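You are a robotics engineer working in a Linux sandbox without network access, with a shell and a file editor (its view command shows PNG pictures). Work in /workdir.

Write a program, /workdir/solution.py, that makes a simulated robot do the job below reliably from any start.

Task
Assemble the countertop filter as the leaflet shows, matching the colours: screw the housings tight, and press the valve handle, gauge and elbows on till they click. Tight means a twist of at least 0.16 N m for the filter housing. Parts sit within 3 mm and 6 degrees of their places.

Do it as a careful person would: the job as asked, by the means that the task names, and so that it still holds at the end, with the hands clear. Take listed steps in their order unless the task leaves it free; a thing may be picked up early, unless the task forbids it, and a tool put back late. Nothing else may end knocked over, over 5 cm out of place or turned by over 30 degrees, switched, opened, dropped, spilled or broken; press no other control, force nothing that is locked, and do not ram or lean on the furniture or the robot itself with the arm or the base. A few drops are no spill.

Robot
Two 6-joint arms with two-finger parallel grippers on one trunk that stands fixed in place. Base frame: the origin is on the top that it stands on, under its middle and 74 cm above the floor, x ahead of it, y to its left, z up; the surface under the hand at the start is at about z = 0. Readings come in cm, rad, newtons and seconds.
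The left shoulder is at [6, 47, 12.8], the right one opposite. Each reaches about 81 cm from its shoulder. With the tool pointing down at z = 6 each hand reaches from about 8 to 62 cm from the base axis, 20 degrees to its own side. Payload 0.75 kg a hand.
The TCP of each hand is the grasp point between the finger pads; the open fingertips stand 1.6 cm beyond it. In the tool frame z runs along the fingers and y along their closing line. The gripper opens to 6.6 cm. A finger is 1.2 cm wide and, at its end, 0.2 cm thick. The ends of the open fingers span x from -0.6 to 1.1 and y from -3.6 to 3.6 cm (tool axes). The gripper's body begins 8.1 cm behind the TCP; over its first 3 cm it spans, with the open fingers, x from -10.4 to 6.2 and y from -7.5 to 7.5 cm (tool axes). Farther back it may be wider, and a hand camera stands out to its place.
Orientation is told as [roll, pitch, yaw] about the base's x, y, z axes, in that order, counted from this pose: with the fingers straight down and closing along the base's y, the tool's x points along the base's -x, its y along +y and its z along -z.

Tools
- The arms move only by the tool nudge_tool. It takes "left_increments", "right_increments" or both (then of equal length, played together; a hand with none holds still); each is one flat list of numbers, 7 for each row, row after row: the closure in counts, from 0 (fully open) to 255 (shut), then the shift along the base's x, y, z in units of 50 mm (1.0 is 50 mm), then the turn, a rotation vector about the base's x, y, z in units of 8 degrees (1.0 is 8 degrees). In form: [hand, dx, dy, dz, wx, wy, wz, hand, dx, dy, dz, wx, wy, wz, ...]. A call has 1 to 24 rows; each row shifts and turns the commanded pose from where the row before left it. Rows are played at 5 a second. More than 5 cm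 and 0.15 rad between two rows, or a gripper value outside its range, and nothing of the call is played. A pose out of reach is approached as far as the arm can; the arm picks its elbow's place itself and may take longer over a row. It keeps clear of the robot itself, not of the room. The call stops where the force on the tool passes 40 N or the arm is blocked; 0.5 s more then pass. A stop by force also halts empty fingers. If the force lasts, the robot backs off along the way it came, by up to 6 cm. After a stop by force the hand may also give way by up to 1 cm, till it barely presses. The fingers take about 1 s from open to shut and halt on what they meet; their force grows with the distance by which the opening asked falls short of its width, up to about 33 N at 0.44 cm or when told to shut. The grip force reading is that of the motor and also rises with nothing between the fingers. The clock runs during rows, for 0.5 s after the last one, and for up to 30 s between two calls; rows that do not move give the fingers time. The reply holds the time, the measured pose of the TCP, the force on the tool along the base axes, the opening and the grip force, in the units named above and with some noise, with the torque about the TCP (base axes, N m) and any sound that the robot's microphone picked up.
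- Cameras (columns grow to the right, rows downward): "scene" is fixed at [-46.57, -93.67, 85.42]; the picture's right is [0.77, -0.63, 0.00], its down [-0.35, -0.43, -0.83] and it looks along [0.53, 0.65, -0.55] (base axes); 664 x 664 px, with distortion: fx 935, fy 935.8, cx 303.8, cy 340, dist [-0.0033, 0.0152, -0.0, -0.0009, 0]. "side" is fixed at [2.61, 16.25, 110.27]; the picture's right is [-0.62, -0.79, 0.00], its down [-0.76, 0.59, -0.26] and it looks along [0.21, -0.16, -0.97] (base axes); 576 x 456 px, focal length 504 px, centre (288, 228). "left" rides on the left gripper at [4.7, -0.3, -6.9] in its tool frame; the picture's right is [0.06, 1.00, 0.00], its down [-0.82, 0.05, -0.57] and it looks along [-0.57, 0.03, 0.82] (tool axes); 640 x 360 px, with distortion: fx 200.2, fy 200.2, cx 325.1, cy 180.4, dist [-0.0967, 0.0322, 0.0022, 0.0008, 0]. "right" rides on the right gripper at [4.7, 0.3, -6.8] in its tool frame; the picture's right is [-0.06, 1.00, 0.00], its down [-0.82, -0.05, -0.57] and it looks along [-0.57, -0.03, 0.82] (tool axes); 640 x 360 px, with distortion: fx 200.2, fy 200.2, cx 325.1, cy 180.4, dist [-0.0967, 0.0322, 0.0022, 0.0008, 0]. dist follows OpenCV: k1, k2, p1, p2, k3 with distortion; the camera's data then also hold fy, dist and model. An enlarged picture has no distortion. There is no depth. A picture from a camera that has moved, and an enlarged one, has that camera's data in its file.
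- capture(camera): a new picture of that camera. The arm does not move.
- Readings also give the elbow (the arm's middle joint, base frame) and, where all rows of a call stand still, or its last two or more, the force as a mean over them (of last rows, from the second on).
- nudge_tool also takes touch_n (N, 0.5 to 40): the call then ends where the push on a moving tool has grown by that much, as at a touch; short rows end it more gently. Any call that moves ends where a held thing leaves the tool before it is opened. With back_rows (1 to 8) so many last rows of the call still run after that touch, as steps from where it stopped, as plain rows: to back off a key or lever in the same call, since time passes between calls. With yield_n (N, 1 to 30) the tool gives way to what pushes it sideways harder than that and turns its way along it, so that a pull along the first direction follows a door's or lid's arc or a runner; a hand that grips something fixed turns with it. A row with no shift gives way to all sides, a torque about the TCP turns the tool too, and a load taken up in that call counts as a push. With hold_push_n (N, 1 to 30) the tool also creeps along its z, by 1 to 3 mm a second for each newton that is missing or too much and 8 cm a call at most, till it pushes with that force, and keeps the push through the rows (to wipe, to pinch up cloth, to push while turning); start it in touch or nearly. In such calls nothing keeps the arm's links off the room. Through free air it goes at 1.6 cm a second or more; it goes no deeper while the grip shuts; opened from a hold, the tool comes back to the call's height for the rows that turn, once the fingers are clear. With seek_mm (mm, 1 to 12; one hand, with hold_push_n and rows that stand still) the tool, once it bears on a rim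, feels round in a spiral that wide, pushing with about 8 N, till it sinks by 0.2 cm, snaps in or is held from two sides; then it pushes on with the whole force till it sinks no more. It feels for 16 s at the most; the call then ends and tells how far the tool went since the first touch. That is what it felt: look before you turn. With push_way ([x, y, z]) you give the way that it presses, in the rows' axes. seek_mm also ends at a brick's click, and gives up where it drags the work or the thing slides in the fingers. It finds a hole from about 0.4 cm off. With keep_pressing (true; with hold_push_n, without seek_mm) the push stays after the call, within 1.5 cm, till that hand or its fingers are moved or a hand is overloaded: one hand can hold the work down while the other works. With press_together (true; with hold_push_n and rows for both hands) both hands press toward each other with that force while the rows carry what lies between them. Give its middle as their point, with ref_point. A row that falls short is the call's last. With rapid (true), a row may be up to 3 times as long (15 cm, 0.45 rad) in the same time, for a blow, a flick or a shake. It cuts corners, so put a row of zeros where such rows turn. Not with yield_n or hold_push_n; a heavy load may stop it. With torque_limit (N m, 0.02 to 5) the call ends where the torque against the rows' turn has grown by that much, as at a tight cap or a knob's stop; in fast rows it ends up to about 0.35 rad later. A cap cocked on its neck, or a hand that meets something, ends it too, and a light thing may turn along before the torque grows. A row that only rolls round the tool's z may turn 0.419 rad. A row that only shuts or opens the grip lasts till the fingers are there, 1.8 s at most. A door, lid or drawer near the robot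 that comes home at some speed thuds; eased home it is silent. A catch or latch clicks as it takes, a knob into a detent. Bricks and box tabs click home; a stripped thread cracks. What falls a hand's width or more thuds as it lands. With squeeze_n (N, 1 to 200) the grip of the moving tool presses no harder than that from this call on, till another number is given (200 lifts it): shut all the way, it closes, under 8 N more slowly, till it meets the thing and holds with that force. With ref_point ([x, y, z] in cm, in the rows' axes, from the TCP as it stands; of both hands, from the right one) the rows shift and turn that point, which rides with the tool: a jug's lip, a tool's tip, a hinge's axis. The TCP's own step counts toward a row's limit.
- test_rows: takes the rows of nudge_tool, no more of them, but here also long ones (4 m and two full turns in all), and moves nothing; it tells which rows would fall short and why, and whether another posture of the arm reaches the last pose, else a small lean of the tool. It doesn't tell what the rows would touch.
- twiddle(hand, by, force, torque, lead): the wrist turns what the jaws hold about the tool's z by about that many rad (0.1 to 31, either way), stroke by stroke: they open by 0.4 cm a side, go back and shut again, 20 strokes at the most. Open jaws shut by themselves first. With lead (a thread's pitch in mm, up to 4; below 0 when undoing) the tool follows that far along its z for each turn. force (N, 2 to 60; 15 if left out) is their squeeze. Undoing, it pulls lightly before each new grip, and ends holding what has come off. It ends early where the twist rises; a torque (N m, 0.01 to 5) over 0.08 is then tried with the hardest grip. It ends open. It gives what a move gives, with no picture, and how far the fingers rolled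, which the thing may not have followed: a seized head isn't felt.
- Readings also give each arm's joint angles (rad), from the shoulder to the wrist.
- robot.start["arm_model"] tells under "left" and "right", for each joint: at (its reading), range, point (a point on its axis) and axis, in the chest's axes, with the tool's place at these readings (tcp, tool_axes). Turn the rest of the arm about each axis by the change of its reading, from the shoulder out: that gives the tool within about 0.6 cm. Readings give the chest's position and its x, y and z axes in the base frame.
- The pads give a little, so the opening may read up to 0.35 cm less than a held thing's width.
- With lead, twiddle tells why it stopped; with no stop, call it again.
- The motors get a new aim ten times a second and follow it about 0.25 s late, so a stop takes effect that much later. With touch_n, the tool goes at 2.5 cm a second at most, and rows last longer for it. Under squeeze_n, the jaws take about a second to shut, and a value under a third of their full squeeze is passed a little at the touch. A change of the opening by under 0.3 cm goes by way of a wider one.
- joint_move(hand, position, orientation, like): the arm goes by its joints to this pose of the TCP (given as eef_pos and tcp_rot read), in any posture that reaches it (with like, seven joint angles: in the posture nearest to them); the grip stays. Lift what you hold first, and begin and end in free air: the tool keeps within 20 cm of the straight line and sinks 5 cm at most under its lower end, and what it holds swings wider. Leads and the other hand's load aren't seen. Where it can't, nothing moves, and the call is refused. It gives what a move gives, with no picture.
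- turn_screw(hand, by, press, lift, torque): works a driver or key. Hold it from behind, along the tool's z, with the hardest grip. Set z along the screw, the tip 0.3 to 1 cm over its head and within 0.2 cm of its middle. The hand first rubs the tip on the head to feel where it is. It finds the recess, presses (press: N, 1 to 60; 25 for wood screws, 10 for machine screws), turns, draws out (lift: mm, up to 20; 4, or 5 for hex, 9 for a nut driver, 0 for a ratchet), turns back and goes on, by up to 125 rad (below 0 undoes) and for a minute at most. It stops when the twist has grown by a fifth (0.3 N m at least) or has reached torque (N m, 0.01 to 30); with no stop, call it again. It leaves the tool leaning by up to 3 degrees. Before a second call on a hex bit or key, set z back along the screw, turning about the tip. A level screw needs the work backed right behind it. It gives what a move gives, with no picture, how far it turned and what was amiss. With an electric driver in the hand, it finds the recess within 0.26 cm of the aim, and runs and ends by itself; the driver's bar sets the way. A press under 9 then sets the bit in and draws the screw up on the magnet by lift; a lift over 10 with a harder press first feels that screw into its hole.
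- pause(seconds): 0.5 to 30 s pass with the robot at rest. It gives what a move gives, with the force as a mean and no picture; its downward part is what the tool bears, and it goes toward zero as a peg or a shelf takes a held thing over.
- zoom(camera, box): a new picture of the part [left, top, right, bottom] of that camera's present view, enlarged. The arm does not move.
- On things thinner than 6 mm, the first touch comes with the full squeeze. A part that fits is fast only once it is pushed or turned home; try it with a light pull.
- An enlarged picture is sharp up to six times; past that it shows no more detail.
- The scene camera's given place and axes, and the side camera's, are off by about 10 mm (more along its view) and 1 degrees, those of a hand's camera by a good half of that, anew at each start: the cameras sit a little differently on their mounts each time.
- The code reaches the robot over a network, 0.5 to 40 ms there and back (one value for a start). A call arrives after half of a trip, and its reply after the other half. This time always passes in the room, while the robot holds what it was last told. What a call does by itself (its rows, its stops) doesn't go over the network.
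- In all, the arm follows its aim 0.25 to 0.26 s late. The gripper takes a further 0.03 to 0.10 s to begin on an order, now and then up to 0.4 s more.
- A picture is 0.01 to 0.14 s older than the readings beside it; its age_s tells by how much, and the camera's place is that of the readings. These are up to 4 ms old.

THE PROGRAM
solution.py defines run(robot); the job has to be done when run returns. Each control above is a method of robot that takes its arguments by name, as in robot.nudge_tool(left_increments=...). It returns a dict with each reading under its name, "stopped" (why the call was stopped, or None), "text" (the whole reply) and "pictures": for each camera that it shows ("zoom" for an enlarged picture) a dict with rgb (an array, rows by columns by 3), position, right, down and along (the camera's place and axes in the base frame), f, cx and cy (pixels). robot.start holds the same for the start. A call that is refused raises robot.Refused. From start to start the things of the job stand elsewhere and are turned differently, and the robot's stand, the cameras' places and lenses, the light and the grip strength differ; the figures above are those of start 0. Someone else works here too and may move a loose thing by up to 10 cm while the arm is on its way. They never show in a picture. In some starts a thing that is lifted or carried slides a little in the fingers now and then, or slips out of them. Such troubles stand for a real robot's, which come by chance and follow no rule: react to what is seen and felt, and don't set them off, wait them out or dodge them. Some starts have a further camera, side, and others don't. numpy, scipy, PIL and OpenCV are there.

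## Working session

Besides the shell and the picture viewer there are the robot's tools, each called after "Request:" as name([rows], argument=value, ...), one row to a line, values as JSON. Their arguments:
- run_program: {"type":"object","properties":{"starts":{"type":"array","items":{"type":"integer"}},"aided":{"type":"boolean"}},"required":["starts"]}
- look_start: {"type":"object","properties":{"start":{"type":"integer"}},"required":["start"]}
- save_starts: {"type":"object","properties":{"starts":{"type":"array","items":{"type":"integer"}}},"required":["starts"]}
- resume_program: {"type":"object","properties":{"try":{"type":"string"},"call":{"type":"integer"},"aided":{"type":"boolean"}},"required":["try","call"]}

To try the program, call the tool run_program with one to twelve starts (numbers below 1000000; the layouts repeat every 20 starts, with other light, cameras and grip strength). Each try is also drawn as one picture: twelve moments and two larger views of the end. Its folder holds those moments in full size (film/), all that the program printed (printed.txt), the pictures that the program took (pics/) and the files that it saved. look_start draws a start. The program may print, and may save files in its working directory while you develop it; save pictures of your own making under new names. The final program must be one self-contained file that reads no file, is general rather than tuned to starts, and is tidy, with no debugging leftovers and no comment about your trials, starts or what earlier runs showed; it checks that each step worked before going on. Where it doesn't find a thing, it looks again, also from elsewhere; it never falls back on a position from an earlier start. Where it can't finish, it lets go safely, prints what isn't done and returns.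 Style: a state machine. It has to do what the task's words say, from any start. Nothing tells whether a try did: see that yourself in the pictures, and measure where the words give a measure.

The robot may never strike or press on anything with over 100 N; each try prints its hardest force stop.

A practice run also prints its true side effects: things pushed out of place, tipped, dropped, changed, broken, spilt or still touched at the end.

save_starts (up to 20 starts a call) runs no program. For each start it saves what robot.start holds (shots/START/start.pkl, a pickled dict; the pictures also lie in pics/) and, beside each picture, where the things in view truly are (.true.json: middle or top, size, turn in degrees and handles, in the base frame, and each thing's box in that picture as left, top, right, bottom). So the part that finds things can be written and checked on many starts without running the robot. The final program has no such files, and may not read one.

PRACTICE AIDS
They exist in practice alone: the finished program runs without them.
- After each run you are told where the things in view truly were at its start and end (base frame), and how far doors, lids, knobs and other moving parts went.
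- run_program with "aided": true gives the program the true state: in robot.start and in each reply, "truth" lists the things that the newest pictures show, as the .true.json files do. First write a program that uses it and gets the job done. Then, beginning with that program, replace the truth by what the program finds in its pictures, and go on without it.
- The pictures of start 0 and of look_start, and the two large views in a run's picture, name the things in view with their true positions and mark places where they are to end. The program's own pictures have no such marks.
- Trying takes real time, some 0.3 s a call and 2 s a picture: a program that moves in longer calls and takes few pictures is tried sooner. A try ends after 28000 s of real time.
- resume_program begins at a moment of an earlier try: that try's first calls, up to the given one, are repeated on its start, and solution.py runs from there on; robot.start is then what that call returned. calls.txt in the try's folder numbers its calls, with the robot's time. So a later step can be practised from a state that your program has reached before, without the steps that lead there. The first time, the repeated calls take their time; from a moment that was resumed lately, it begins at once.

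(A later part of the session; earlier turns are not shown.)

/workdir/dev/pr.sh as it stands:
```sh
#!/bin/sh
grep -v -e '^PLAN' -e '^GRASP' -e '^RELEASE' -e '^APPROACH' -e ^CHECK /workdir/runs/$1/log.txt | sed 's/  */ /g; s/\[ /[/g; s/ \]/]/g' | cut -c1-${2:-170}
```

```bash
cd /workdir; dev/pr.sh 020_start0 | grep -v ' part ' | head -90
```

```text
SURVEY sediment cartridge call 0 t 0 real 0
 foot [29.68 -2.78 3.] tilt[0. 0.] yaw 176.3 leaflet [51.63 -7.97] spots 729 [-0.7 0. -0.4 0.6 -0.4 -0.] [-0.9 0.1 -0.6 1.4 2.1 0.6]
 sedi[29. 18.] carb[41. 18.] cera[46. 26.] filt[28. -47.] filt[20. -22.] filt[36. -17.] valv[19. -14.] pres[21. 21.] red [46. 40.] blue[16. 10.]
 plan left w 3.5 lean 17 eff 3.5=0.8+2.7 from [28.6 18. 0.4] to SEAT[38.3 -6.1 3.]
 37 held w 3.51 dev [-0.02 0. 0.04][-0.5 0.3 0.2] sh 0.89
INSERT sediment cartridge call 37 t 81 real 95
 39 sight [0.13 -0.13 5.08] tilt[-0.4 0.4] yaw 120.2 sh 0.90 foot 0.88/259 d 0.022 Fz -3 TRUE [0.04 -0.05 5.] yaw -86.0
 41 sight [0.1 -0.16 3.42] tilt[-0.4 0.6] yaw 119.5 sh 0.83 foot 0.83/270 d 0.020 Fz 2 TRUE [0.04 -0.05 3.3] yaw -87.0
 43 sight [-0.01 -0.04 2.73] tilt[-0.3 0.1] yaw 119.8 sh 0.82 foot 0.84/276 d 0.020 Fz 2 TRUE [-0.06 0.04 2.7] yaw -86.0
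 45 sight [0.03 -0.14 0.07] tilt[-0.6 0.6] yaw 120.1 sh 0.74 foot 0.82/296 d 0.017 Fz 2 TRUE [-0.06 0.04 0.] yaw -86.0
check [-0.21 0.03 0.16] [0.13 0.76 -0.09] 0.8773982218062705
 end TRUE [-0.06 -0.06 0.] yaw -86.0
 plan left w 3.5 lean 10 eff 1.1=0.3+0.8 from [41.3 18.4 0.3] to SEAT[29.6 -5.7 3.]
 57 held w 3.48 dev [0.04 -0. 0.07][-0.7 0.2 -1.] sh 0.92
INSERT carbon cartridge call 57 t 113 real 133
 59 sight [0.2 -0.01 5.2] tilt[-0.4 0.1] yaw 119.6 sh 0.90 foot 0.88/472 d 0.018 Fz -3 TRUE [0.25 0.02 5.1] yaw -12.0
 61 sight [0. -0.11 3.41] tilt[-0. 0.4] yaw 120.1 sh 0.85 foot 0.88/480 d 0.016 Fz 2 TRUE [0.05 0.01 3.3] yaw -12.0
 63 sight [0.17 0. 2.85] tilt[-0.4 0.2] yaw 120.0 sh 0.85 foot 0.86/479 d 0.015 Fz 1 TRUE [0.15 0.01 2.8] yaw -12.0
 65 sight [-0.03 0.04 2.82] tilt[0.1 0.2] yaw 120.0 sh 0.83 foot 0.87/475 d 0.015 Fz 1 TRUE [-0.05 0.1 2.8] yaw -12.0
 67 sight [0.09 -0.06 0.07] tilt[-0.2 0.4] yaw 120.2 sh 0.92 foot 0.88/496 d 0.013 Fz 4 TRUE [0.05 0.01 0.] yaw -12.0
check [-0.05 -0.01 0.06] [-0.21 -0.03 -0.02] 0.8847637415621986
 end TRUE [0.05 0.01 0.] yaw -13.0
 plan left w 3.5 lean 5 eff 0.4=0.1+0.3 from [45.6 25.7 0.3] to SEAT[20.8 -5.1 3.]
 79 held w 3.48 dev [-0.05 -0. 0.1][0.4 0.2 -0.7] sh 0.87
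INSERT ceramic cartridge call 79 t 143 real 169
 81 sight [0.17 -0.02 5.12] tilt[-0.3 -0.] yaw 104.4 sh 0.82 foot 0.92/443 d 0.019 Fz 1 TRUE [0.16 0.07 5.] yaw -95.0
 83 sight [0.01 -0.05 3.8] tilt[-0. 0.3] yaw 104.9 sh 0.79 foot 0.92/446 d 0.017 Fz 1 TRUE [-0.04 0.06 3.7] yaw -94.0
 85 sight [0.01 -0.02 2.7] tilt[-0.1 0.2] yaw 104.5 sh 0.80 foot 0.93/439 d 0.016 Fz 0 TRUE [-0.04 0.06 2.6] yaw -94.0
 87 sight [0.08 -0.18 0.12] tilt[-0.5 1.1] yaw 104.1 sh 0.80 foot 0.93/406 d 0.014 Fz 10 TRUE [-0.03 -0.04 0.] yaw -94.0
check [-0.01 -0.02 0.12] [-0.33 -0.03 -0.07] 0.8617443012884042
 end TRUE [-0.03 -0.04 0.] yaw -94.0
 plan right w 5.6 lean 5 eff 0.7=0.1+0.6 from [20. -22.3 0.1] to SEAT[38.4 -6.2 3.]
 100 held w 5.28 dev [0.01 -0. -0.14][0. 0.4 0.5] sh 0.57
INSERT housing of the sediment cartridge call 100 t 186 real 222
 102 sight [-0.18 0.39 11.05] tilt[0.1 -0.3] yaw -89.4 sh 0.61 foot 0.93/342 d 0.032 Fz -3 TRUE [-0.19 0.53 11.5] yaw 175.0
 104 sight [-0.06 0. 9.27] tilt[-0.2 -0.1] yaw -89.8 sh 0.62 foot 0.90/365 d 0.028 Fz 1 TRUE [-0.07 0.24 9.8] yaw 175.0
 106 sight [-0.03 0.05 2.63] tilt[0. -0.] yaw -89.5 sh 0.46 foot 0.82/357 d 0.021 Fz 1 TRUE [-0.07 0.24 3.1] yaw 175.0
 108 sight [0.04 0.05 1.5] tilt[-0.1 0.2] yaw -89.8 sh 0.45 foot 0.83/344 d 0.021 Fz 0 TRUE [0.02 0.34 2.] yaw 174.0
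 110 sight [-0.06 0.04 1.5] tilt[0.1 0.3] yaw -90.1 sh 0.47 foot 0.84/347 d 0.021 Fz -2 TRUE [-0.07 0.24 2.] yaw 174.0
 112 sight [0.06 0.05 0.68] tilt[-0. 0.5] yaw -89.3 sh 0.54 foot 0.80/307 d 0.023 Fz 2 TRUE [0.02 0.34 1.2] yaw 175.0
SCREW housing of the sediment cartridge call 114 t 207 real 251
 ! 150 stopped in row 19 (right hand): the torque grew by the amount asked; the commanded pose is now the measured one None ['stopped in row 19 (right hand): the torque g
halted stopped in row 19 (right hand): the torque grew by the amount asked; the commanded pose is now the measured one [0. -0.18 -0.35]
check [0.24 -0.08 -0.42] [0.06 -2.32 0.23] 0.526148969889065
 end TRUE [-0.06 0.04 0.] yaw 180.0
 plan right w 5.6 lean 0 eff 0.5=0.0+0.4 from [36.4 -17.2 0.1] to SEAT[29.5 -5.5 3.]
 170 held w 5.31 dev [0.05 -0.01 0.33][-0.3 1.4 -4.6] sh 0.62
INSERT housing of the carbon cartridge call 170 t 340 real 388
 172 sight [-0.03 -0.47 12.26] tilt[-0.8 1.7] yaw -44.1 sh 0.63 foot 0.72/241 d 0.037 Fz 2 TRUE [-0.34 -0.21 12.7] yaw 151.0
 174 sight [-0.14 -0.44 10.62] tilt[-0.3 1.8] yaw -44.2 sh 0.65 foot 0.69/246 d 0.036 Fz 1 TRUE [-0.34 -0.21 11.1] yaw 151.0
 176 sight [-0.22 -0.37 9.31] tilt[0. 1.3] yaw -44.4 sh 0.64 foot 0.70/261 d 0.035 Fz 2 TRUE [-0.34 -0.21 9.8] yaw 151.0
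 178 sight [-0.16 -0.4 9.26] tilt[0.1 1.3] yaw -44.4 sh 0.64 foot 0.70/263 d 0.036 Fz 0 TRUE [-0.34 -0.21 9.8] yaw 151.0
 180 sight [-0.09 -0.56 9.38] tilt[0.2 1.3] yaw -44.2 sh 0.63 foot 0.70/262 d 0.034 Fz 1 TRUE [-0.23 -0.31 9.8] yaw 151.0
 182 sight [-0.1 -0.57 9.19] tilt[0.2 1.2] yaw -44.2 sh 0.63 foot 0.69/262 d 0.033 Fz 1 TRUE [-0.23 -0.31 9.7] yaw 151.0
 184 sight [0.02 -0.5 9.06] tilt[0. 1.1] yaw -44.3 sh 0.62 foot 0.70/264 d 0.033 Fz 1 TRUE [-0.13 -0.3 9.5] yaw 151.0
 186 sight [0.03 -0.47 3.52] tilt[0.1 1.6] yaw -44.3 sh 0.41 foot 0.60/261 d 0.027 Fz 1 TRUE [-0.14 -0.2 4.] yaw 151.0
 188 sight [0.02 -0.37 2.34] tilt[0. 1.1] yaw -44.1 sh 0.40 foot 0.61/258 d 0.024 Fz 1 TRUE [-0.14 -0.2 2.8] yaw 151.0
 190 sight [0.11 -0.34 1.83] tilt[0.4 0.6] yaw -44.1 sh 0.42 foot 0.60/253 d 0.025 Fz 1 TRUE [-0.04 -0.2 2.3] yaw 151.0
 192 sight [0.17 -0.28 1.61] tilt[0.3 0.5] yaw -44.1 sh 0.42 foot 0.59/249 d 0.024 Fz -0 TRUE [0.06 -0.09 2.1] yaw 151.0
 194 sight [0.22 -0.25 1.42] tilt[-0.4 1.1] yaw -44.0 sh 0.41 foot 0.61/254 d 0.023 Fz 0 TRUE [0.05 0.01 1.9] yaw 151.0
 196 sight [0.23 -0.24 1.69] tilt[-0.4 1.1] yaw -44.1 sh 0.42 foot 0.59/249 d 0.024 Fz -4 TRUE [0.05 0.01 2.2] yaw 151.0
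 198 sight [0.15 -0.28 1.02] tilt[-0.1 1.4] yaw -44.1 sh 0.43 foot 0.63/252 d 0.023 Fz 1 TRUE [0.05 0.01 1.5] yaw 151.0
SCREW housing of the carbon cartridge call 200 t 386 real 456
housing of the carbon cartridge, screw: the housing doesn't get tight
RECOVER housing of the carbon cartridge call 259 t 559 real 586
FINISH housing of the carbon cartridge call 259 t 559 real 586
Not done: housing of the carbon cartridge, housing of the ceramic cartridge, valve handle, gauge, red elbow, blue elbow
```

```bash
cd /workdir && ls && wc -l src/* && cat dev/build.sh && cat src/00_head* src/10_* src/20_*
```

```text
__pycache__
dev
pics
runs
shots
solution.py
src
start0
v
   12 src/00_head.py
   99 src/10_geometry.py
  235 src/20_shapes.py
  121 src/25_parts.py
  169 src/30_vision.py
   47 src/40_kinematics.py
  230 src/50_arm.py
   99 src/60_room.py
  204 src/70_search.py
  151 src/80_plan.py
  328 src/90_machine.py
 1695 total
#!/bin/sh
# usage: build.sh [epilogue files]
cd /workdir && cat src/*.py "$@" > solution.py && python3 -m py_compile solution.py
"""Assemble the countertop filter."""
import itertools
from dataclasses import dataclass, field, replace
from enum import Enum, auto
from functools import cached_property, lru_cache, partial

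import cv2
import numpy as np
from scipy.optimize import least_squares
from scipy.spatial import ConvexHull
from scipy.spatial.transform import Rotation


# ---------------------------------------------------------------------------
# Geometry. Lengths are in cm, angles in rad, poses are 4 x 4 matrices.
# ---------------------------------------------------------------------------

DEG = np.pi / 180
X, Y, Z = np.eye(3)


def turn(vector):
    """The pose that turns by a rotation vector."""
    pose = np.eye(4)
    pose[:3, :3] = cv2.Rodrigues(np.asarray(vector, float))[0]
    return pose


def shift(vector):
    pose = np.eye(4)
    pose[:3, 3] = vector
    return pose


def turn_about(point, vector):
    return shift(point) @ turn(vector) @ shift(-np.asarray(point))


def inverse(pose):
    result = np.eye(4)
    result[:3, :3] = pose[:3, :3].T
    result[:3, 3] = -pose[:3, 3] @ pose[:3, :3]
    return result


def apply(pose, points):
    return np.asarray(points, float) @ pose[:3, :3].T + pose[:3, 3]


def rotation_vector(pose):
    return Rotation.from_matrix(pose[:3, :3]).as_rotvec()


def norm(vectors):
    return np.sqrt(np.square(vectors).sum(-1))


def unit(vectors):
    return vectors / (norm(vectors)[..., None] + 1e-12)


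def wrap(angle, period=2 * np.pi):
    return (angle + period / 2) % period - period / 2


def swing(start, end):
    """The shortest rotation vector from one unit vector to another."""
    axis = np.cross(start, end)
    return unit(axis) * np.arctan2(norm(axis), start @ end)


def tilt_of(pose):
    return np.arccos(np.clip(pose[2, 2], -1, 1))


def stands(pose):
    return tilt_of(pose) < 30 * DEG


def yaw_of(pose):
    """The turn about the vertical that is left when the pose's tilt is taken out."""
    return np.arctan2(pose[1, 0] - pose[0, 1], pose[0, 0] + pose[1, 1])


def upright(place, yaw=0.0):
    return shift(place) @ turn(Z * yaw)


def level(pose):
    return upright(pose[:3, 3], yaw_of(pose))


def blend(start, end, share):
    """A pose on the straight way from one pose to another."""
    return (shift(share * (end[:3, 3] - start[:3, 3]))
            @ turn_about(start[:3, 3], share * rotation_vector(end @ inverse(start))) @ start)


def circle(radius, z=0.0, centre=(0, 0), start=0.0, end=360.0, count=49):
    angles = np.linspace(start, end, count) * DEG
    return np.c_[centre[0] + radius * np.cos(angles), centre[1] + radius * np.sin(angles), np.full(count, z)]


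def lathe(profile, centre=(0, 0), count=49):
    """The points of a round body, from its (radius, z) pairs."""
    return np.vstack([circle(radius, z, centre, count=count)[1:] for radius, z in profile])


def box(xs, ys, zs):
    return np.array(list(itertools.product(xs, ys, zs)), float)


# ---------------------------------------------------------------------------
# What the things look like
# ---------------------------------------------------------------------------

@dataclass(frozen=True)
class Paint:
    """A colour and the step in log(R), log(G), log(B) that marks its border.

    `bounds` takes log(R/G), log(B/G) and log(G), and gives values that are all above zero for this colour.
    """
    bounds: object
    lead: tuple = None
    step: float = 0.15
    leeway: float = 0.12

    def covers(self, logs, strict=False):
        green = logs[..., 1]
        margin = np.minimum.reduce(self.bounds(logs[..., 0] - green, logs[..., 2] - green, green))
        return margin > (0 if strict else -self.leeway)

    def contrast(self, inside, outside):
        change = inside - outside
        return (norm(change) if self.lead is None else change @ np.float32(self.lead)) / self.step


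RED = Paint(lambda r, b, g: [r - 0.42, r + b - 0.27], (1, -1.5, 0.5), 0.2)
BLUE = Paint(lambda r, b, g: [b - 0.16, b - r - 0.3], (-0.5, -0.5, 1), 0.2)
SKY = Paint(lambda r, b, g: [b - 0.02, b - r - 0.12], (-1, 0, 1), 0.1, 0.05)
PALE_SKY = Paint(lambda r, b, g: [b, b - r - 0.05], (-0.6, 0, 1), 0.06, 0.08)
ORANGE = Paint(lambda r, b, g: [r - 0.42, -b - 0.3, 0.27 - abs(r + b)], (1, -1, 0), 0.12)
YELLOW = Paint(lambda r, b, g: [-b - r - 0.42, r], (-0.5, 1.5, -1), 0.2)
GREENER = Paint(lambda r, b, g: [-r - b - 0.16], (-1, 1, 0), 0.06, 0)
SCALE = Paint(lambda r, b, g: [np.hypot(r - 0.06, b + 0.1) - 0.3], (0, 0, -1), 0.2)
BLACK = Paint(lambda r, b, g: [(4.25 - g) / 6, 0.15 - abs(r - 0.05), 0.17 - abs(b + 0.05)], (0, -1, 0), 0.22, 0.06)
WHITE = Paint(lambda r, b, g: [(g - 4.4) / 8, 0.11 - abs(r - 0.07), 0.12 - abs(b + 0.08)], None, 0.17, 0.04)
CREAM = Paint(WHITE.bounds, (1, 0, 0), 0.08, 0.06)
GREY = Paint(lambda r, b, g: [(g - 4.0) / 8, 0.1 - abs(r), 0.11 - abs(b + 0.04)], (-1, 0, 1), 0.15, 0.05)
GLASS = Paint(lambda r, b, g: [g], None, 0.04)
DARKER = Paint(lambda r, b, g: [g], (0, -1, 0))
SHADE = Paint(lambda r, b, g: [g], None, 0.1)
METAL = Paint(lambda r, b, g: [0.25 - r], None, 0.2)


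class Solid:
    """A convex body. Its outline depends on where it is seen from."""

    def __init__(self, points, paint=None, weight=1.0):
        self.points, self.paint, self.weight = np.asarray(points, float), paint, weight

    @cached_property
    def planes(self):
        """The faces, without those that are nearly parallel to a larger one."""
        hull = ConvexHull(self.points)
        corners = self.points[hull.simplices]
        areas = norm(np.cross(corners[:, 1] - corners[:, 0], corners[:, 2] - corners[:, 0]))
        kept = np.empty((0, 4))
        for plane in hull.equations[np.argsort(-areas)]:
            if (kept[:, :3] @ plane[:3] < 0.97).all():
                kept = np.vstack([kept, plane])
        return kept

    @cached_property
    def middle(self):
        return (self.points.min(0) + self.points.max(0)) / 2

    @cached_property
    def radius(self):
        return norm(self.points - self.middle).max()

    def outline(self, pose):
        """Starts and ends of the border's pieces, with the paint on their left in the picture."""
        seen = apply(pose, self.points)
        points, seen = self.points[seen[:, 2] > 0.5], seen[seen[:, 2] > 0.5]
        if len(points) < 3:
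            return points[:0], points[:0]
        order = cv2.convexHull(np.float32(1000 * seen[:, :2] / seen[:, 2:]), clockwise=True, returnPoints=False).ravel()
        return points[order], points[np.roll(order, -1)]

    def hides(self, pose, seen, margin, reach=1.0):
        """Which of the lines of sight, followed to `reach` times their length, pass through the body."""
        normals = self.planes[:, :3] @ pose[:3, :3].T
        room = margin - self.planes[:, 3] + normals @ pose[:3, 3]
        rate = seen @ normals.T
        crossing = room / np.where(abs(rate) < 1e-9, 1e-9, rate)
        enter = np.where(rate < 0, crossing, 0).max(1)
        leave = np.where(rate >= 0, crossing, reach).min(1)
        return np.maximum(enter, 0) < np.minimum(leave, reach)

    def gap(self, points):
        """A lower bound of the points' distances from the body, below zero inside it."""
        return (points @ self.planes[:, :3].T + self.planes[:, 3]).max(-1)


class Patch:
    """A flat, painted area, given by its border, anticlockwise as seen from the side that it faces."""

    def __init__(self, points, paint, weight=1.0):
        self.points, self.paint, self.weight = np.asarray(points, float), paint, weight
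        self.facing = np.cross(self.points[:-1], self.points[1:]).sum(0)

    def outline(self, pose):
        count = len(self.points) - 1 if (inverse(pose)[:3, 3] - self.points[0]) @ self.facing > 0 else 0
        return self.points[:count], self.points[1:count + 1]


def band(inner, outer, z, start=0, end=360):
    """The border of a piece of a flat ring."""
    points = np.vstack([circle(outer, z, start=start, end=end), circle(inner, z, start=end, end=start)])
    return np.vstack([points, points[:1]])


class Bore:
    """A round hole along z through which the background shows."""

    def __init__(self, radius, bottom, top, paint, weight=1.0):
        self.rim, self.ends, self.paint, self.weight = circle(radius)[::-1], (bottom, top), paint, weight

    def outline(self, pose):
        starts, ends = self.rim[:-1].copy(), self.rim[1:].copy()
        wall_shows = ((inverse(pose)[:3, 3] - starts) * starts).sum(1) < 0
        starts[:, 2] = ends[:, 2] = np.where(wall_shows, *self.ends)
        return starts, ends


@dataclass
class Shape:
    solids: list
    borders: list

    @cached_property
    def points(self):
        return np.vstack([solid.points for solid in self.solids])


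PLATE_TOP = 3.0
SOCKETS = {"sediment": (-8.8, 2.8), "carbon": (0.0, 2.8), "ceramic": (8.8, 2.8)}
STUBS = {"red": (-12.2, -4.2), "valve": (-4.4, -4.2), "gauge": (4.4, -4.2), "blue": (12.2, -4.2)}


def foot_shape():
    """Its origin is the middle of the plate's top; x runs from IN to OUT, y from the stubs to the sockets."""
    corners = [(x * 13.37, y * 5.17) for x in (-1, 1) for y in (-1, 1)]
    plate = Solid(np.vstack([lathe([(1.63, -2.35), (1.63, -0.15), (1.48, 0)], at, 25) for at in corners]), GREY, 0.4)
    rings = [Patch(circle(3.3, 0, SOCKETS[name], count=97), paint)
             for name, paint in (("sediment", CREAM), ("carbon", DARKER), ("ceramic", ORANGE))]
    discs = [Solid(lathe([(1.1, 0), (1.1, 0.44), (1.04, 0.5)], STUBS[name]), paint)
             for name, paint in (("red", RED), ("valve", YELLOW), ("blue", BLUE))]
    discs.append(Solid(lathe([(1.1, 0), (1.1, 0.44), (1.04, 0.5)], STUBS["gauge"]), DARKER, 0.3))
    pins = [Solid(lathe([(radius, 0.5), (radius, top - 0.1), (radius - 0.1, top)], STUBS[name], 25), YELLOW, 0.5)
            for name, radius, top in (("red", 0.4, 1.8), ("gauge", 0.55, 1.7), ("blue", 0.4, 1.8))]
    blade = Solid(box((-0.5, 0.5), (-0.2, 0.2), (0.5, 1.5)) + [*STUBS["valve"], 0])
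    necks = [Solid(lathe([(2.33, 0), (2.33, 1.2)], at), METAL, 0.6) for at in SOCKETS.values()]
    mouths = [Patch(circle(1.95, 1.2, at), SHADE, 0.4) for at in SOCKETS.values()]
    spigots = [Solid(lathe([(0.65, 0), (0.65, 2.4)], at, 25)) for at in SOCKETS.values()]
    return Shape([*discs, *pins, blade, *necks, *spigots], [plate, *rings, *discs, *pins, *necks, *mouths])


def leaflet_shape():
    """Its origin is the middle of the lower edge; it leans back toward +x."""
    sheet = [(0, 21, 0), (0, -21, 0), (13.9, -21, 26.3), (13.9, 21, 26.3), (0, 21, 0)]
    return Shape([Solid([*sheet, (19.3, -21, 0), (19.3, 21, 0)])], [Patch(sheet, WHITE)])


def cartridge_shape(paint):
    solids = [Solid(lathe([(radius, bottom), (radius, top)]), paint, weight)
              for radius, bottom, top, weight in ((1.8, 0, 0.5, 1.5), (1.74, 0.5, 7.7, 0.6), (1.8, 7.7, 8.2, 1))]
    return Shape(solids, [*solids, Patch(circle(1.8, 8.2), SHADE, 0.5), Patch(circle(0.9, 8.2), SHADE, 0.5)])


def housing_shape():
    collar = Solid(lathe([(2.96, 0), (2.96, 1.6)]), SKY)
    tube = Solid(lathe([(2.8, 1.6), (2.8, 9.3)]), GLASS, 0.4)
    lid = [Patch(circle(2.8, 9.3), GLASS, 0.4), Patch(circle(2.5, 9.0), GLASS, 0.4)]
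    return Shape([Solid(lathe([(2.96, 0), (2.96, 1.6), (2.8, 9.3)], count=25), GLASS)], [collar, Bore(2.46, 0, 1.6, SKY), tube, *lid])


def housing_sketch():
    return Shape([], [Patch(band(2.44, 2.96, 1.6), PALE_SKY), Solid(lathe([(2.8, 0), (2.8, 9.3)]), GLASS, 0.2)])


def handle_shape():
    body = Solid(np.vstack([box((-x, x), (-y, y), [z]) for z, cut in ((0, 0.08), (0.08, 0), (1.52, 0), (1.6, 0.08))
                            for x, y in ((0.54, 0.6 - cut), (2.12 - cut, 0.345 - cut), (2.2 - cut, 0.265 - cut))]), YELLOW)
    slot = Patch([(x * 0.6, y * 0.3, 0) for x, y in ((-1, -1), (-1, 1), (1, 1), (1, -1), (-1, -1))], DARKER)
    return Shape([body], [body, slot])


def gauge_shape():
    head, stem = Solid(lathe([(2.0, 1.3), (2.0, 2.65), (1.9, 2.8)], count=25)), Solid(lathe([(1.1, 0), (1.1, 1.3)], count=13))
    return Shape([head, stem], [Patch(band(1.36, 1.64, 2.72, -40, 210), SCALE), Patch(circle(0.19, 2.72), DARKER)])


def gauge_sketch():
    return Shape([], [Patch(circle(1.95, 2.75), WHITE, 0.5), Patch(circle(1.75, 2.72, start=60, end=205), GREENER, 2)])


def elbow_shape(paint):
    """Its spout points along -y."""
    dome = [(0.39 + 0.46 * np.cos(angle), 2.64 + 0.46 * np.sin(angle)) for angle in np.linspace(0, np.pi / 2, 6)]
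    sideways = shift(Z * 2.22) @ turn(X * np.pi / 2)
    barrel = Solid(lathe([(0.85, 0), *dome], count=33), paint)
    spout = Solid(apply(sideways, lathe([(0.72, 0), (0.72, 1.9)], count=33)), paint)
    collet = Solid(apply(sideways, lathe([(0.62, 1.95), (0.62, 2.2)], count=13)))
    return Shape([barrel, spout, collet], [barrel, spout])


@lru_cache(maxsize=64)
def finger_shape(width):
    """Both fingers in the tool's frame; their borders are those of the last 3 cm."""
    def section(side, z, xs, ys):
        return box(xs, [side * (width / 2 + 0.06 + y) for y in ys], [z])

    tips, roots = [], []
    for side in (-1, 1):
        middle = section(side, -1.4, (-1.67, 1.41), (0.41, 1.62))
        tips.append(Solid(np.vstack([section(side, 1.6, (-0.38, 0.78), (0, 0.35)), middle]), BLACK))
        roots.append(Solid(np.vstack([middle, section(side, -3.4, (-2.6, 2.1), (0.6, 2.7)),
                                      section(side, -5.3, (-3.2, 3.1), (0.7, 3.1)), section(side, -7.7, (-2.3, 2.3), (0.7, 3.1))])))
    return Shape(tips + roots, tips)


@lru_cache(maxsize=64)
def hand_points(width):
    """Points all over the fingers, the gripper's body and its cameras, in the tool's frame."""
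    def spread(low, high):
        return np.linspace(low, high, int(np.ceil((high - low) / 1.9)) + 1)

    points = [np.linspace(near, far, 4) for solid in finger_shape(width).solids
              for near, far in zip(solid.points, solid.points[4:])]
    points += [(one + other) / 2 for start in (0, 1) for one, other in zip(points[start::4], points[start + 2::4])]
    for extents in (((-2.2, 2.2), (-7.5, 7.5), (-9.6, -7.7)), ((4.3, 6.4), (-1.9, 1.9), (-8.5, -6.6)),
                    ((-10.4, -2.9), (-2.8, 2.8), (-14.2, -10.5)), ((-2.8, 2.8), (-2.8, 2.8), (-15, -13.2))):
        points.append(box(*(spread(*extent) for extent in extents)))
    return np.unique(np.vstack(points).round(2), axis=0)
```

```bash
cd /workdir && cat src/25_* src/30_*
```

```text
# ---------------------------------------------------------------------------
# The parts and the steps of the leaflet
# ---------------------------------------------------------------------------

@dataclass(frozen=True)
class Pinch:
    """Where the pads can meet a part. Without a closing line, any line across the part's axis will do."""
    point: tuple
    width: float
    line: tuple = None
    effort: float = 0.0

    @property
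    def opening(self):
        return min(self.width + 2, FULL_WIDTH)


@dataclass(frozen=True)
class Gate:
    """A height over the plate at which a part's underside must be within `play` of its seat's axis."""
    height: float
    play: float = 0.06


@dataclass(eq=False)
class Kind:
    """`mark` is a point that shows the paint, and `period` the turn after which the part is the same again.

    `home` is the height of its underside over the plate when it sits, and `tumbles` are the turns that lead
    to the other ways in which it can lie. A `sketch` stands in for borders too fine to be seen from afar.
    """
    shape: Shape
    paint: Paint
    mark: tuple
    pinches: list
    period: float
    gates: list
    home: float
    tumbles: list
    clear_share: float = 0.75
    sketch: Shape = None

    @cached_property
    def hull(self):
        return Solid(self.shape.points)

    @cached_property
    def screens(self):
        """The bodies that hide what is behind it."""
        return [solid for solid in self.shape.solids if solid.paint is not GLASS] or self.shape.borders[:1]

    def from_afar(self, pose):
        return self.sketch if self.sketch and stands(pose) else self.shape

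    def top(self, pose):
        return apply(pose, self.shape.points)[:, 2].max()

    def bottom(self, pose):
        return apply(pose, self.shape.points)[:, 2].min()

    def resting(self, attitude, place=(0, 0, 0)):
        """The pose with which it lies, so turned, on a point of a level surface."""
        return shift(place - np.r_[apply(attitude, self.hull.middle)[:2], self.bottom(attitude)]) @ attitude


def cartridge(paint):
    return Kind(cartridge_shape(paint), paint, mark=(0, 0, 5.0), pinches=[Pinch((0, 0, 6.1), 3.5)], period=0,
                gates=[Gate(2.4, 0.08)], home=0, tumbles=[X * np.pi / 2])


def elbow(paint):
    return Kind(elbow_shape(paint), paint, mark=(0, 0, 2.0), period=2 * np.pi,
                pinches=[Pinch((0, 0, 1.6), 1.7, (1, 0, 0)), Pinch((0, -0.68, 2.05), 3.05, (0, 1, 0), 1.0)],
                gates=[Gate(1.8)], home=0.5, tumbles=[Y * np.pi / 2, -Y * np.pi / 2])


HOUSING = Kind(housing_shape(), PALE_SKY, mark=(0, 2.7, 1.4), pinches=[Pinch((0, 0, 7.0), 5.6)], period=0,
               gates=[Gate(8.2, 0.3), Gate(1.2)], home=0, tumbles=[X * np.pi / 2, X * np.pi],
               clear_share=0.6, sketch=housing_sketch())
HANDLE = Kind(handle_shape(), YELLOW, mark=(0, 0, 0.8), period=np.pi,
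              pinches=[Pinch((0, 0, 0.85), 1.2, (0, 1, 0)), Pinch((0, 0, 0.85), 4.4, (1, 0, 0), 0.3)],
              gates=[Gate(1.5)], home=0.5, tumbles=[X * np.pi / 2, X * np.pi])
GAUGE = Kind(gauge_shape(), WHITE, mark=(0, 0, 2.7), pinches=[Pinch((0, 0, 1.9), 4.0)], period=2 * np.pi,
             gates=[Gate(1.7)], home=0.5, tumbles=[], sketch=gauge_sketch())
CARTRIDGES = {"sediment": cartridge(WHITE), "carbon": cartridge(BLACK), "ceramic": cartridge(ORANGE)}
ELBOWS = {"red": elbow(RED), "blue": elbow(BLUE)}
PLAINEST_FIRST = [CARTRIDGES["ceramic"], *ELBOWS.values(), HANDLE, CARTRIDGES["carbon"], HOUSING, CARTRIDGES["sediment"], GAUGE]
FOOT, LEAFLET = foot_shape(), leaflet_shape()
PLATE = FOOT.borders[0]
THREAD_LENGTH, THREAD_PITCH = 0.9, 0.3


@dataclass(eq=False)
class Part:
    """A loose part; it has no pose while it isn't known where it is."""
    kind: Kind
    pose: np.ndarray = None


@dataclass(eq=False)
class Job:
    """A seat on the foot; it is done once its part is on it, fast and checked."""
    step: int
    name: str
    kind: Kind
    place: tuple
    done: bool = False
    setbacks: int = 0

    def seat(self, height):
        return shift([*self.place, height])


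def list_jobs():
    return [*(Job(2, f"{name} cartridge", kind, SOCKETS[name]) for name, kind in CARTRIDGES.items()),
            *(Job(3, f"housing of the {name} cartridge", HOUSING, place) for name, place in SOCKETS.items()),
            Job(4, "valve handle", HANDLE, STUBS["valve"]),
            Job(5, "gauge", GAUGE, STUBS["gauge"]),
            *(Job(6, f"{name} elbow", kind, STUBS[name]) for name, kind in ELBOWS.items())]

# ---------------------------------------------------------------------------
# Vision: shapes are fitted to the borders of their paint
# ---------------------------------------------------------------------------

class Picture:
    def __init__(self, data):
        self.rgb = cv2.GaussianBlur(np.float32(data["rgb"]), (0, 0), 0.7)
        self.logs = np.log(self.rgb + 8)
        self.size = np.array(self.rgb.shape[1::-1])
        self.focal = np.array([data["f"], data.get("fy", data["f"])])
        self.centre = np.array([data["cx"], data["cy"]])
        self.distortion = np.array(data.get("dist", np.zeros(5)), float)
        self.pose = shift(data["position"])
        self.pose[:3, :3] = Rotation.from_matrix(np.array([data["right"], data["down"], data["along"]]).T).as_matrix()

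    def remove_cast(self, cast):
        self.logs -= np.float32(cast)
        self.rgb = np.exp(self.logs) - 8

    def project(self, points):
        """Pixels of points in the camera's frame."""
        x, y = np.moveaxis(np.clip(points[..., :2] / np.maximum(points[..., 2:], 0.1), -4, 4), -1, 0)
        k1, k2, p1, p2, k3 = self.distortion
        r = x * x + y * y
        gain = 1 + r * (k1 + r * (k2 + r * k3))
        return self.centre + self.focal * np.stack([x * gain + 2 * p1 * x * y + p2 * (r + 2 * x * x),
                                                    y * gain + 2 * p2 * x * y + p1 * (r + 2 * y * y)], -1)

    def rays(self, pixels):
        """Lines of sight in the camera's frame."""
        flat = (np.reshape(pixels, (-1, 1, 2)) - self.centre) / self.focal
        flat = cv2.undistortPointsIter(flat, np.eye(3), self.distortion, None, None, (cv2.TERM_CRITERIA_COUNT, 30, 0))
        return np.c_[flat[:, 0], np.ones(len(flat))]

    def shows(self, pixels, margin=3):
        return ((pixels > margin) & (pixels < self.size - 1 - margin)).all(-1)

    def values(self, image, points):
        """What an image of this picture's size holds where points of the camera's frame show."""
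        columns, rows = np.clip(np.rint(self.project(points)), 0, self.size - 1).astype(int).T
        return image[rows, columns]

    def find_border(self, pixels, normals, paint, reach):
        """How far out along each normal the paint ends, and where such an end was found."""
        offsets = np.arange(-np.ceil(reach) - 3, np.ceil(reach) + 3.1, 0.5)
        where = np.float32(pixels[:, None] + offsets[:, None] * normals[:, None])
        colours = np.maximum(cv2.remap(self.rgb, where, None, cv2.INTER_CUBIC, borderMode=cv2.BORDER_REPLICATE), 0)
        logs = np.log(colours + 8)
        slope = norm(colours[:, 5:-3] - colours[:, 3:-5])
        before, here, after = slope[:, :-2], slope[:, 1:-1], slope[:, 2:]
        inside, outside, offsets = logs[:, :-10], logs[:, 10:], offsets[5:-5]
        contrast = paint.contrast(inside, outside)
        steep = 5 * here > norm(colours[:, :-10] - colours[:, 10:])
        valid = (here >= before) & (here > after) & steep & (contrast > 1) & paint.covers(inside)
        merit = np.where(valid, np.sqrt(np.clip(contrast, 0, 4) * here) * np.exp(-(offsets / reach) ** 2), 0)
        best = np.arange(len(pixels)), merit.argmax(1)
        bend = np.minimum(before[best] - 2 * here[best] + after[best], -1e-6)
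        return offsets[best[1]] + np.clip(0.25 * (before[best] - after[best]) / bend, -0.5, 0.5), valid[best]


def border_samples(picture, shape, pose, blockers):
    """For each border: points of it that show, with their pixels and outward normals."""
    bodies = [*((solid, pose) for solid in shape.solids if solid.paint is not GLASS), *blockers]
    middles = np.reshape([apply(place, solid.middle) for solid, place in bodies], (-1, 3))
    grazing = np.square(middles).sum(1) - np.square([solid.radius for solid, _ in bodies])
    for border in shape.borders:
        starts, ends = border.outline(pose)
        if not len(starts):
            continue
        lengths = norm(unit(apply(pose, ends)) - unit(apply(pose, starts))) * picture.focal[0] + 1e-9
        total = np.r_[0, np.cumsum(lengths)]
        along = np.arange(0, total[-1], np.clip(total[-1] / 150, 1.5, 6))
        piece = np.searchsorted(total, along, "right") - 1
        directions = (ends - starts)[piece]
        points = starts[piece] + directions * ((along - total[piece]) / lengths[piece])[:, None]
        seen = apply(pose, points)
        keep = np.flatnonzero(picture.shows(picture.project(seen)) & (seen[:, 2] > 1))
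        for solid, place in itertools.compress(bodies, (np.square(unit(seen[keep]) @ middles.T) > grazing).any(0)):
            alike = solid.paint is border.paint
            if solid is not border or place is not pose:
                keep = keep[~solid.hides(place, seen[keep], 0.03 * alike if place is pose else 0.08, 9.0 if alike else 0.995)]
        if len(keep):
            pixels = picture.project(seen[keep])
            tangents = unit(picture.project(apply(pose, points[keep] + 1e-3 * unit(directions[keep]))) - pixels)
            yield border, points[keep], pixels, np.c_[-tangents[:, 1], tangents[:, 0]]


@dataclass
class Fit:
    """A pose, with the amount of border that should show at it and the amount that does."""
    pose: np.ndarray
    shown: float = 0.0
    expected: float = 0.0
    covariance: np.ndarray = field(default_factory=lambda: np.eye(6))

    @property
    def share(self):
        return self.shown / (self.expected + 4)

    @property
    def merit(self):
        return self.shown - 0.45 * self.expected

    def doubt(self, point):
        """The standard error across z of a point of the shape."""
        rates = np.c_[np.cross(point, [X, Y]), [X, Y]]
        return np.sqrt(np.trace(rates @ self.covariance @ rates.T))


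def best_of(fits):
    return max(fits, key=lambda fit: fit.merit + 20 * fit.share, default=Fit(np.eye(4)))


def sweep(picture, shape, pose, offsets, gap, blockers=()):
    """Find the best shift of a pose, comparing colours `gap` to either side of the borders."""
    shown, expected = np.zeros(len(offsets)), 0.0
    for border, points, _, normals in border_samples(picture, shape, pose, blockers):
        stride = 1 + len(points) // 50
        seen, normals = apply(pose, points[::stride]), normals[::stride]
        pixels = picture.project(np.float32(seen + offsets[:, None]))
        normals = normals * np.maximum(1.5, gap * picture.focal[0] / seen[:, 2:])
        inside, outside = (cv2.remap(picture.logs, np.float32(pixels + way * normals), None, cv2.INTER_LINEAR) for way in (-1, 1))
        evidence = np.clip(border.paint.contrast(inside, outside) / 2, 0, 1) * border.paint.covers(inside)
        shown += border.weight * stride * (evidence * picture.shows(pixels + normals, 0)).sum(1)
        expected += border.weight * stride * len(seen)
    return Fit(shift(offsets[shown.argmax()]) @ pose, shown.max(), expected)


def match_borders(picture, shape, pose, blockers, reach):
    """For each border point that is found: the point, the plane of sight through it, its weight and its spread."""
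    found, expected = [np.empty((0, 8))], 0.0
    for border, points, pixels, normals in border_samples(picture, shape, pose, blockers):
        scale = picture.focal[0] / np.median(apply(pose, points)[:, 2])
        span = np.clip(reach * scale, max(2, 0.05 * scale), 60)
        offsets, valid = picture.find_border(pixels, normals, border.paint, span)
        expected += border.weight * len(points)
        if valid.any():
            pixels, normals = (pixels + offsets[:, None] * normals)[valid], normals[valid]
            rays = picture.rays(pixels)
            planes = np.cross(rays, picture.rays(pixels + np.c_[normals[:, 1], -normals[:, 0]]))
            planes /= (planes * picture.rays(pixels + normals)).sum(1)[:, None]
            found.append(np.c_[points[valid], planes, np.tile([border.weight, span / 3], (len(rays), 1))])
    return np.vstack(found), expected


def fit_shape(picture, shape, guess, prior, blockers=(), reach=0.5, slack=(0.1, 0.1, 0.1, 2, 2, 2)):
    """Refine a shape's pose in the camera's frame.

    `reach` is how far off the guess may look, `slack` how far the pose may turn about and
    shift along the shape's own axes from `prior`.
    """
    pose, stiffness = guess, 1 / np.square(slack)
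    for narrowing in (1, 0.7, 0.45, 0.25, 0.12, 0, 0):
        found, expected = match_borders(picture, shape, pose, blockers, narrowing * reach)
        if len(found) < 10:
            return Fit(guess, 0.0, expected)
        points, planes, trust, spread = found[:, :3], found[:, 3:6], found[:, 6], found[:, 7]
        for _ in range(4):
            seen = apply(pose, points)
            errors = (planes * seen).sum(1) / seen[:, 2]
            rates = planes @ pose[:3, :3] / seen[:, 2:]
            rates = np.c_[np.cross(points, rates), rates]
            weights = trust / (1 + (errors / spread) ** 2) ** 2 / (2 * spread) ** 2
            drift = inverse(prior) @ pose
            covariance = np.linalg.inv(rates.T @ (rates * weights[:, None]) + np.diag(stiffness))
            step = -covariance @ (rates.T @ (weights * errors) + stiffness * np.r_[rotation_vector(drift), drift[:3, 3]])
            pose = pose @ shift(step[3:]) @ turn(step[:3])
    return Fit(pose, trust[abs(errors) < 1.8 * spread].sum(), expected, covariance)
```

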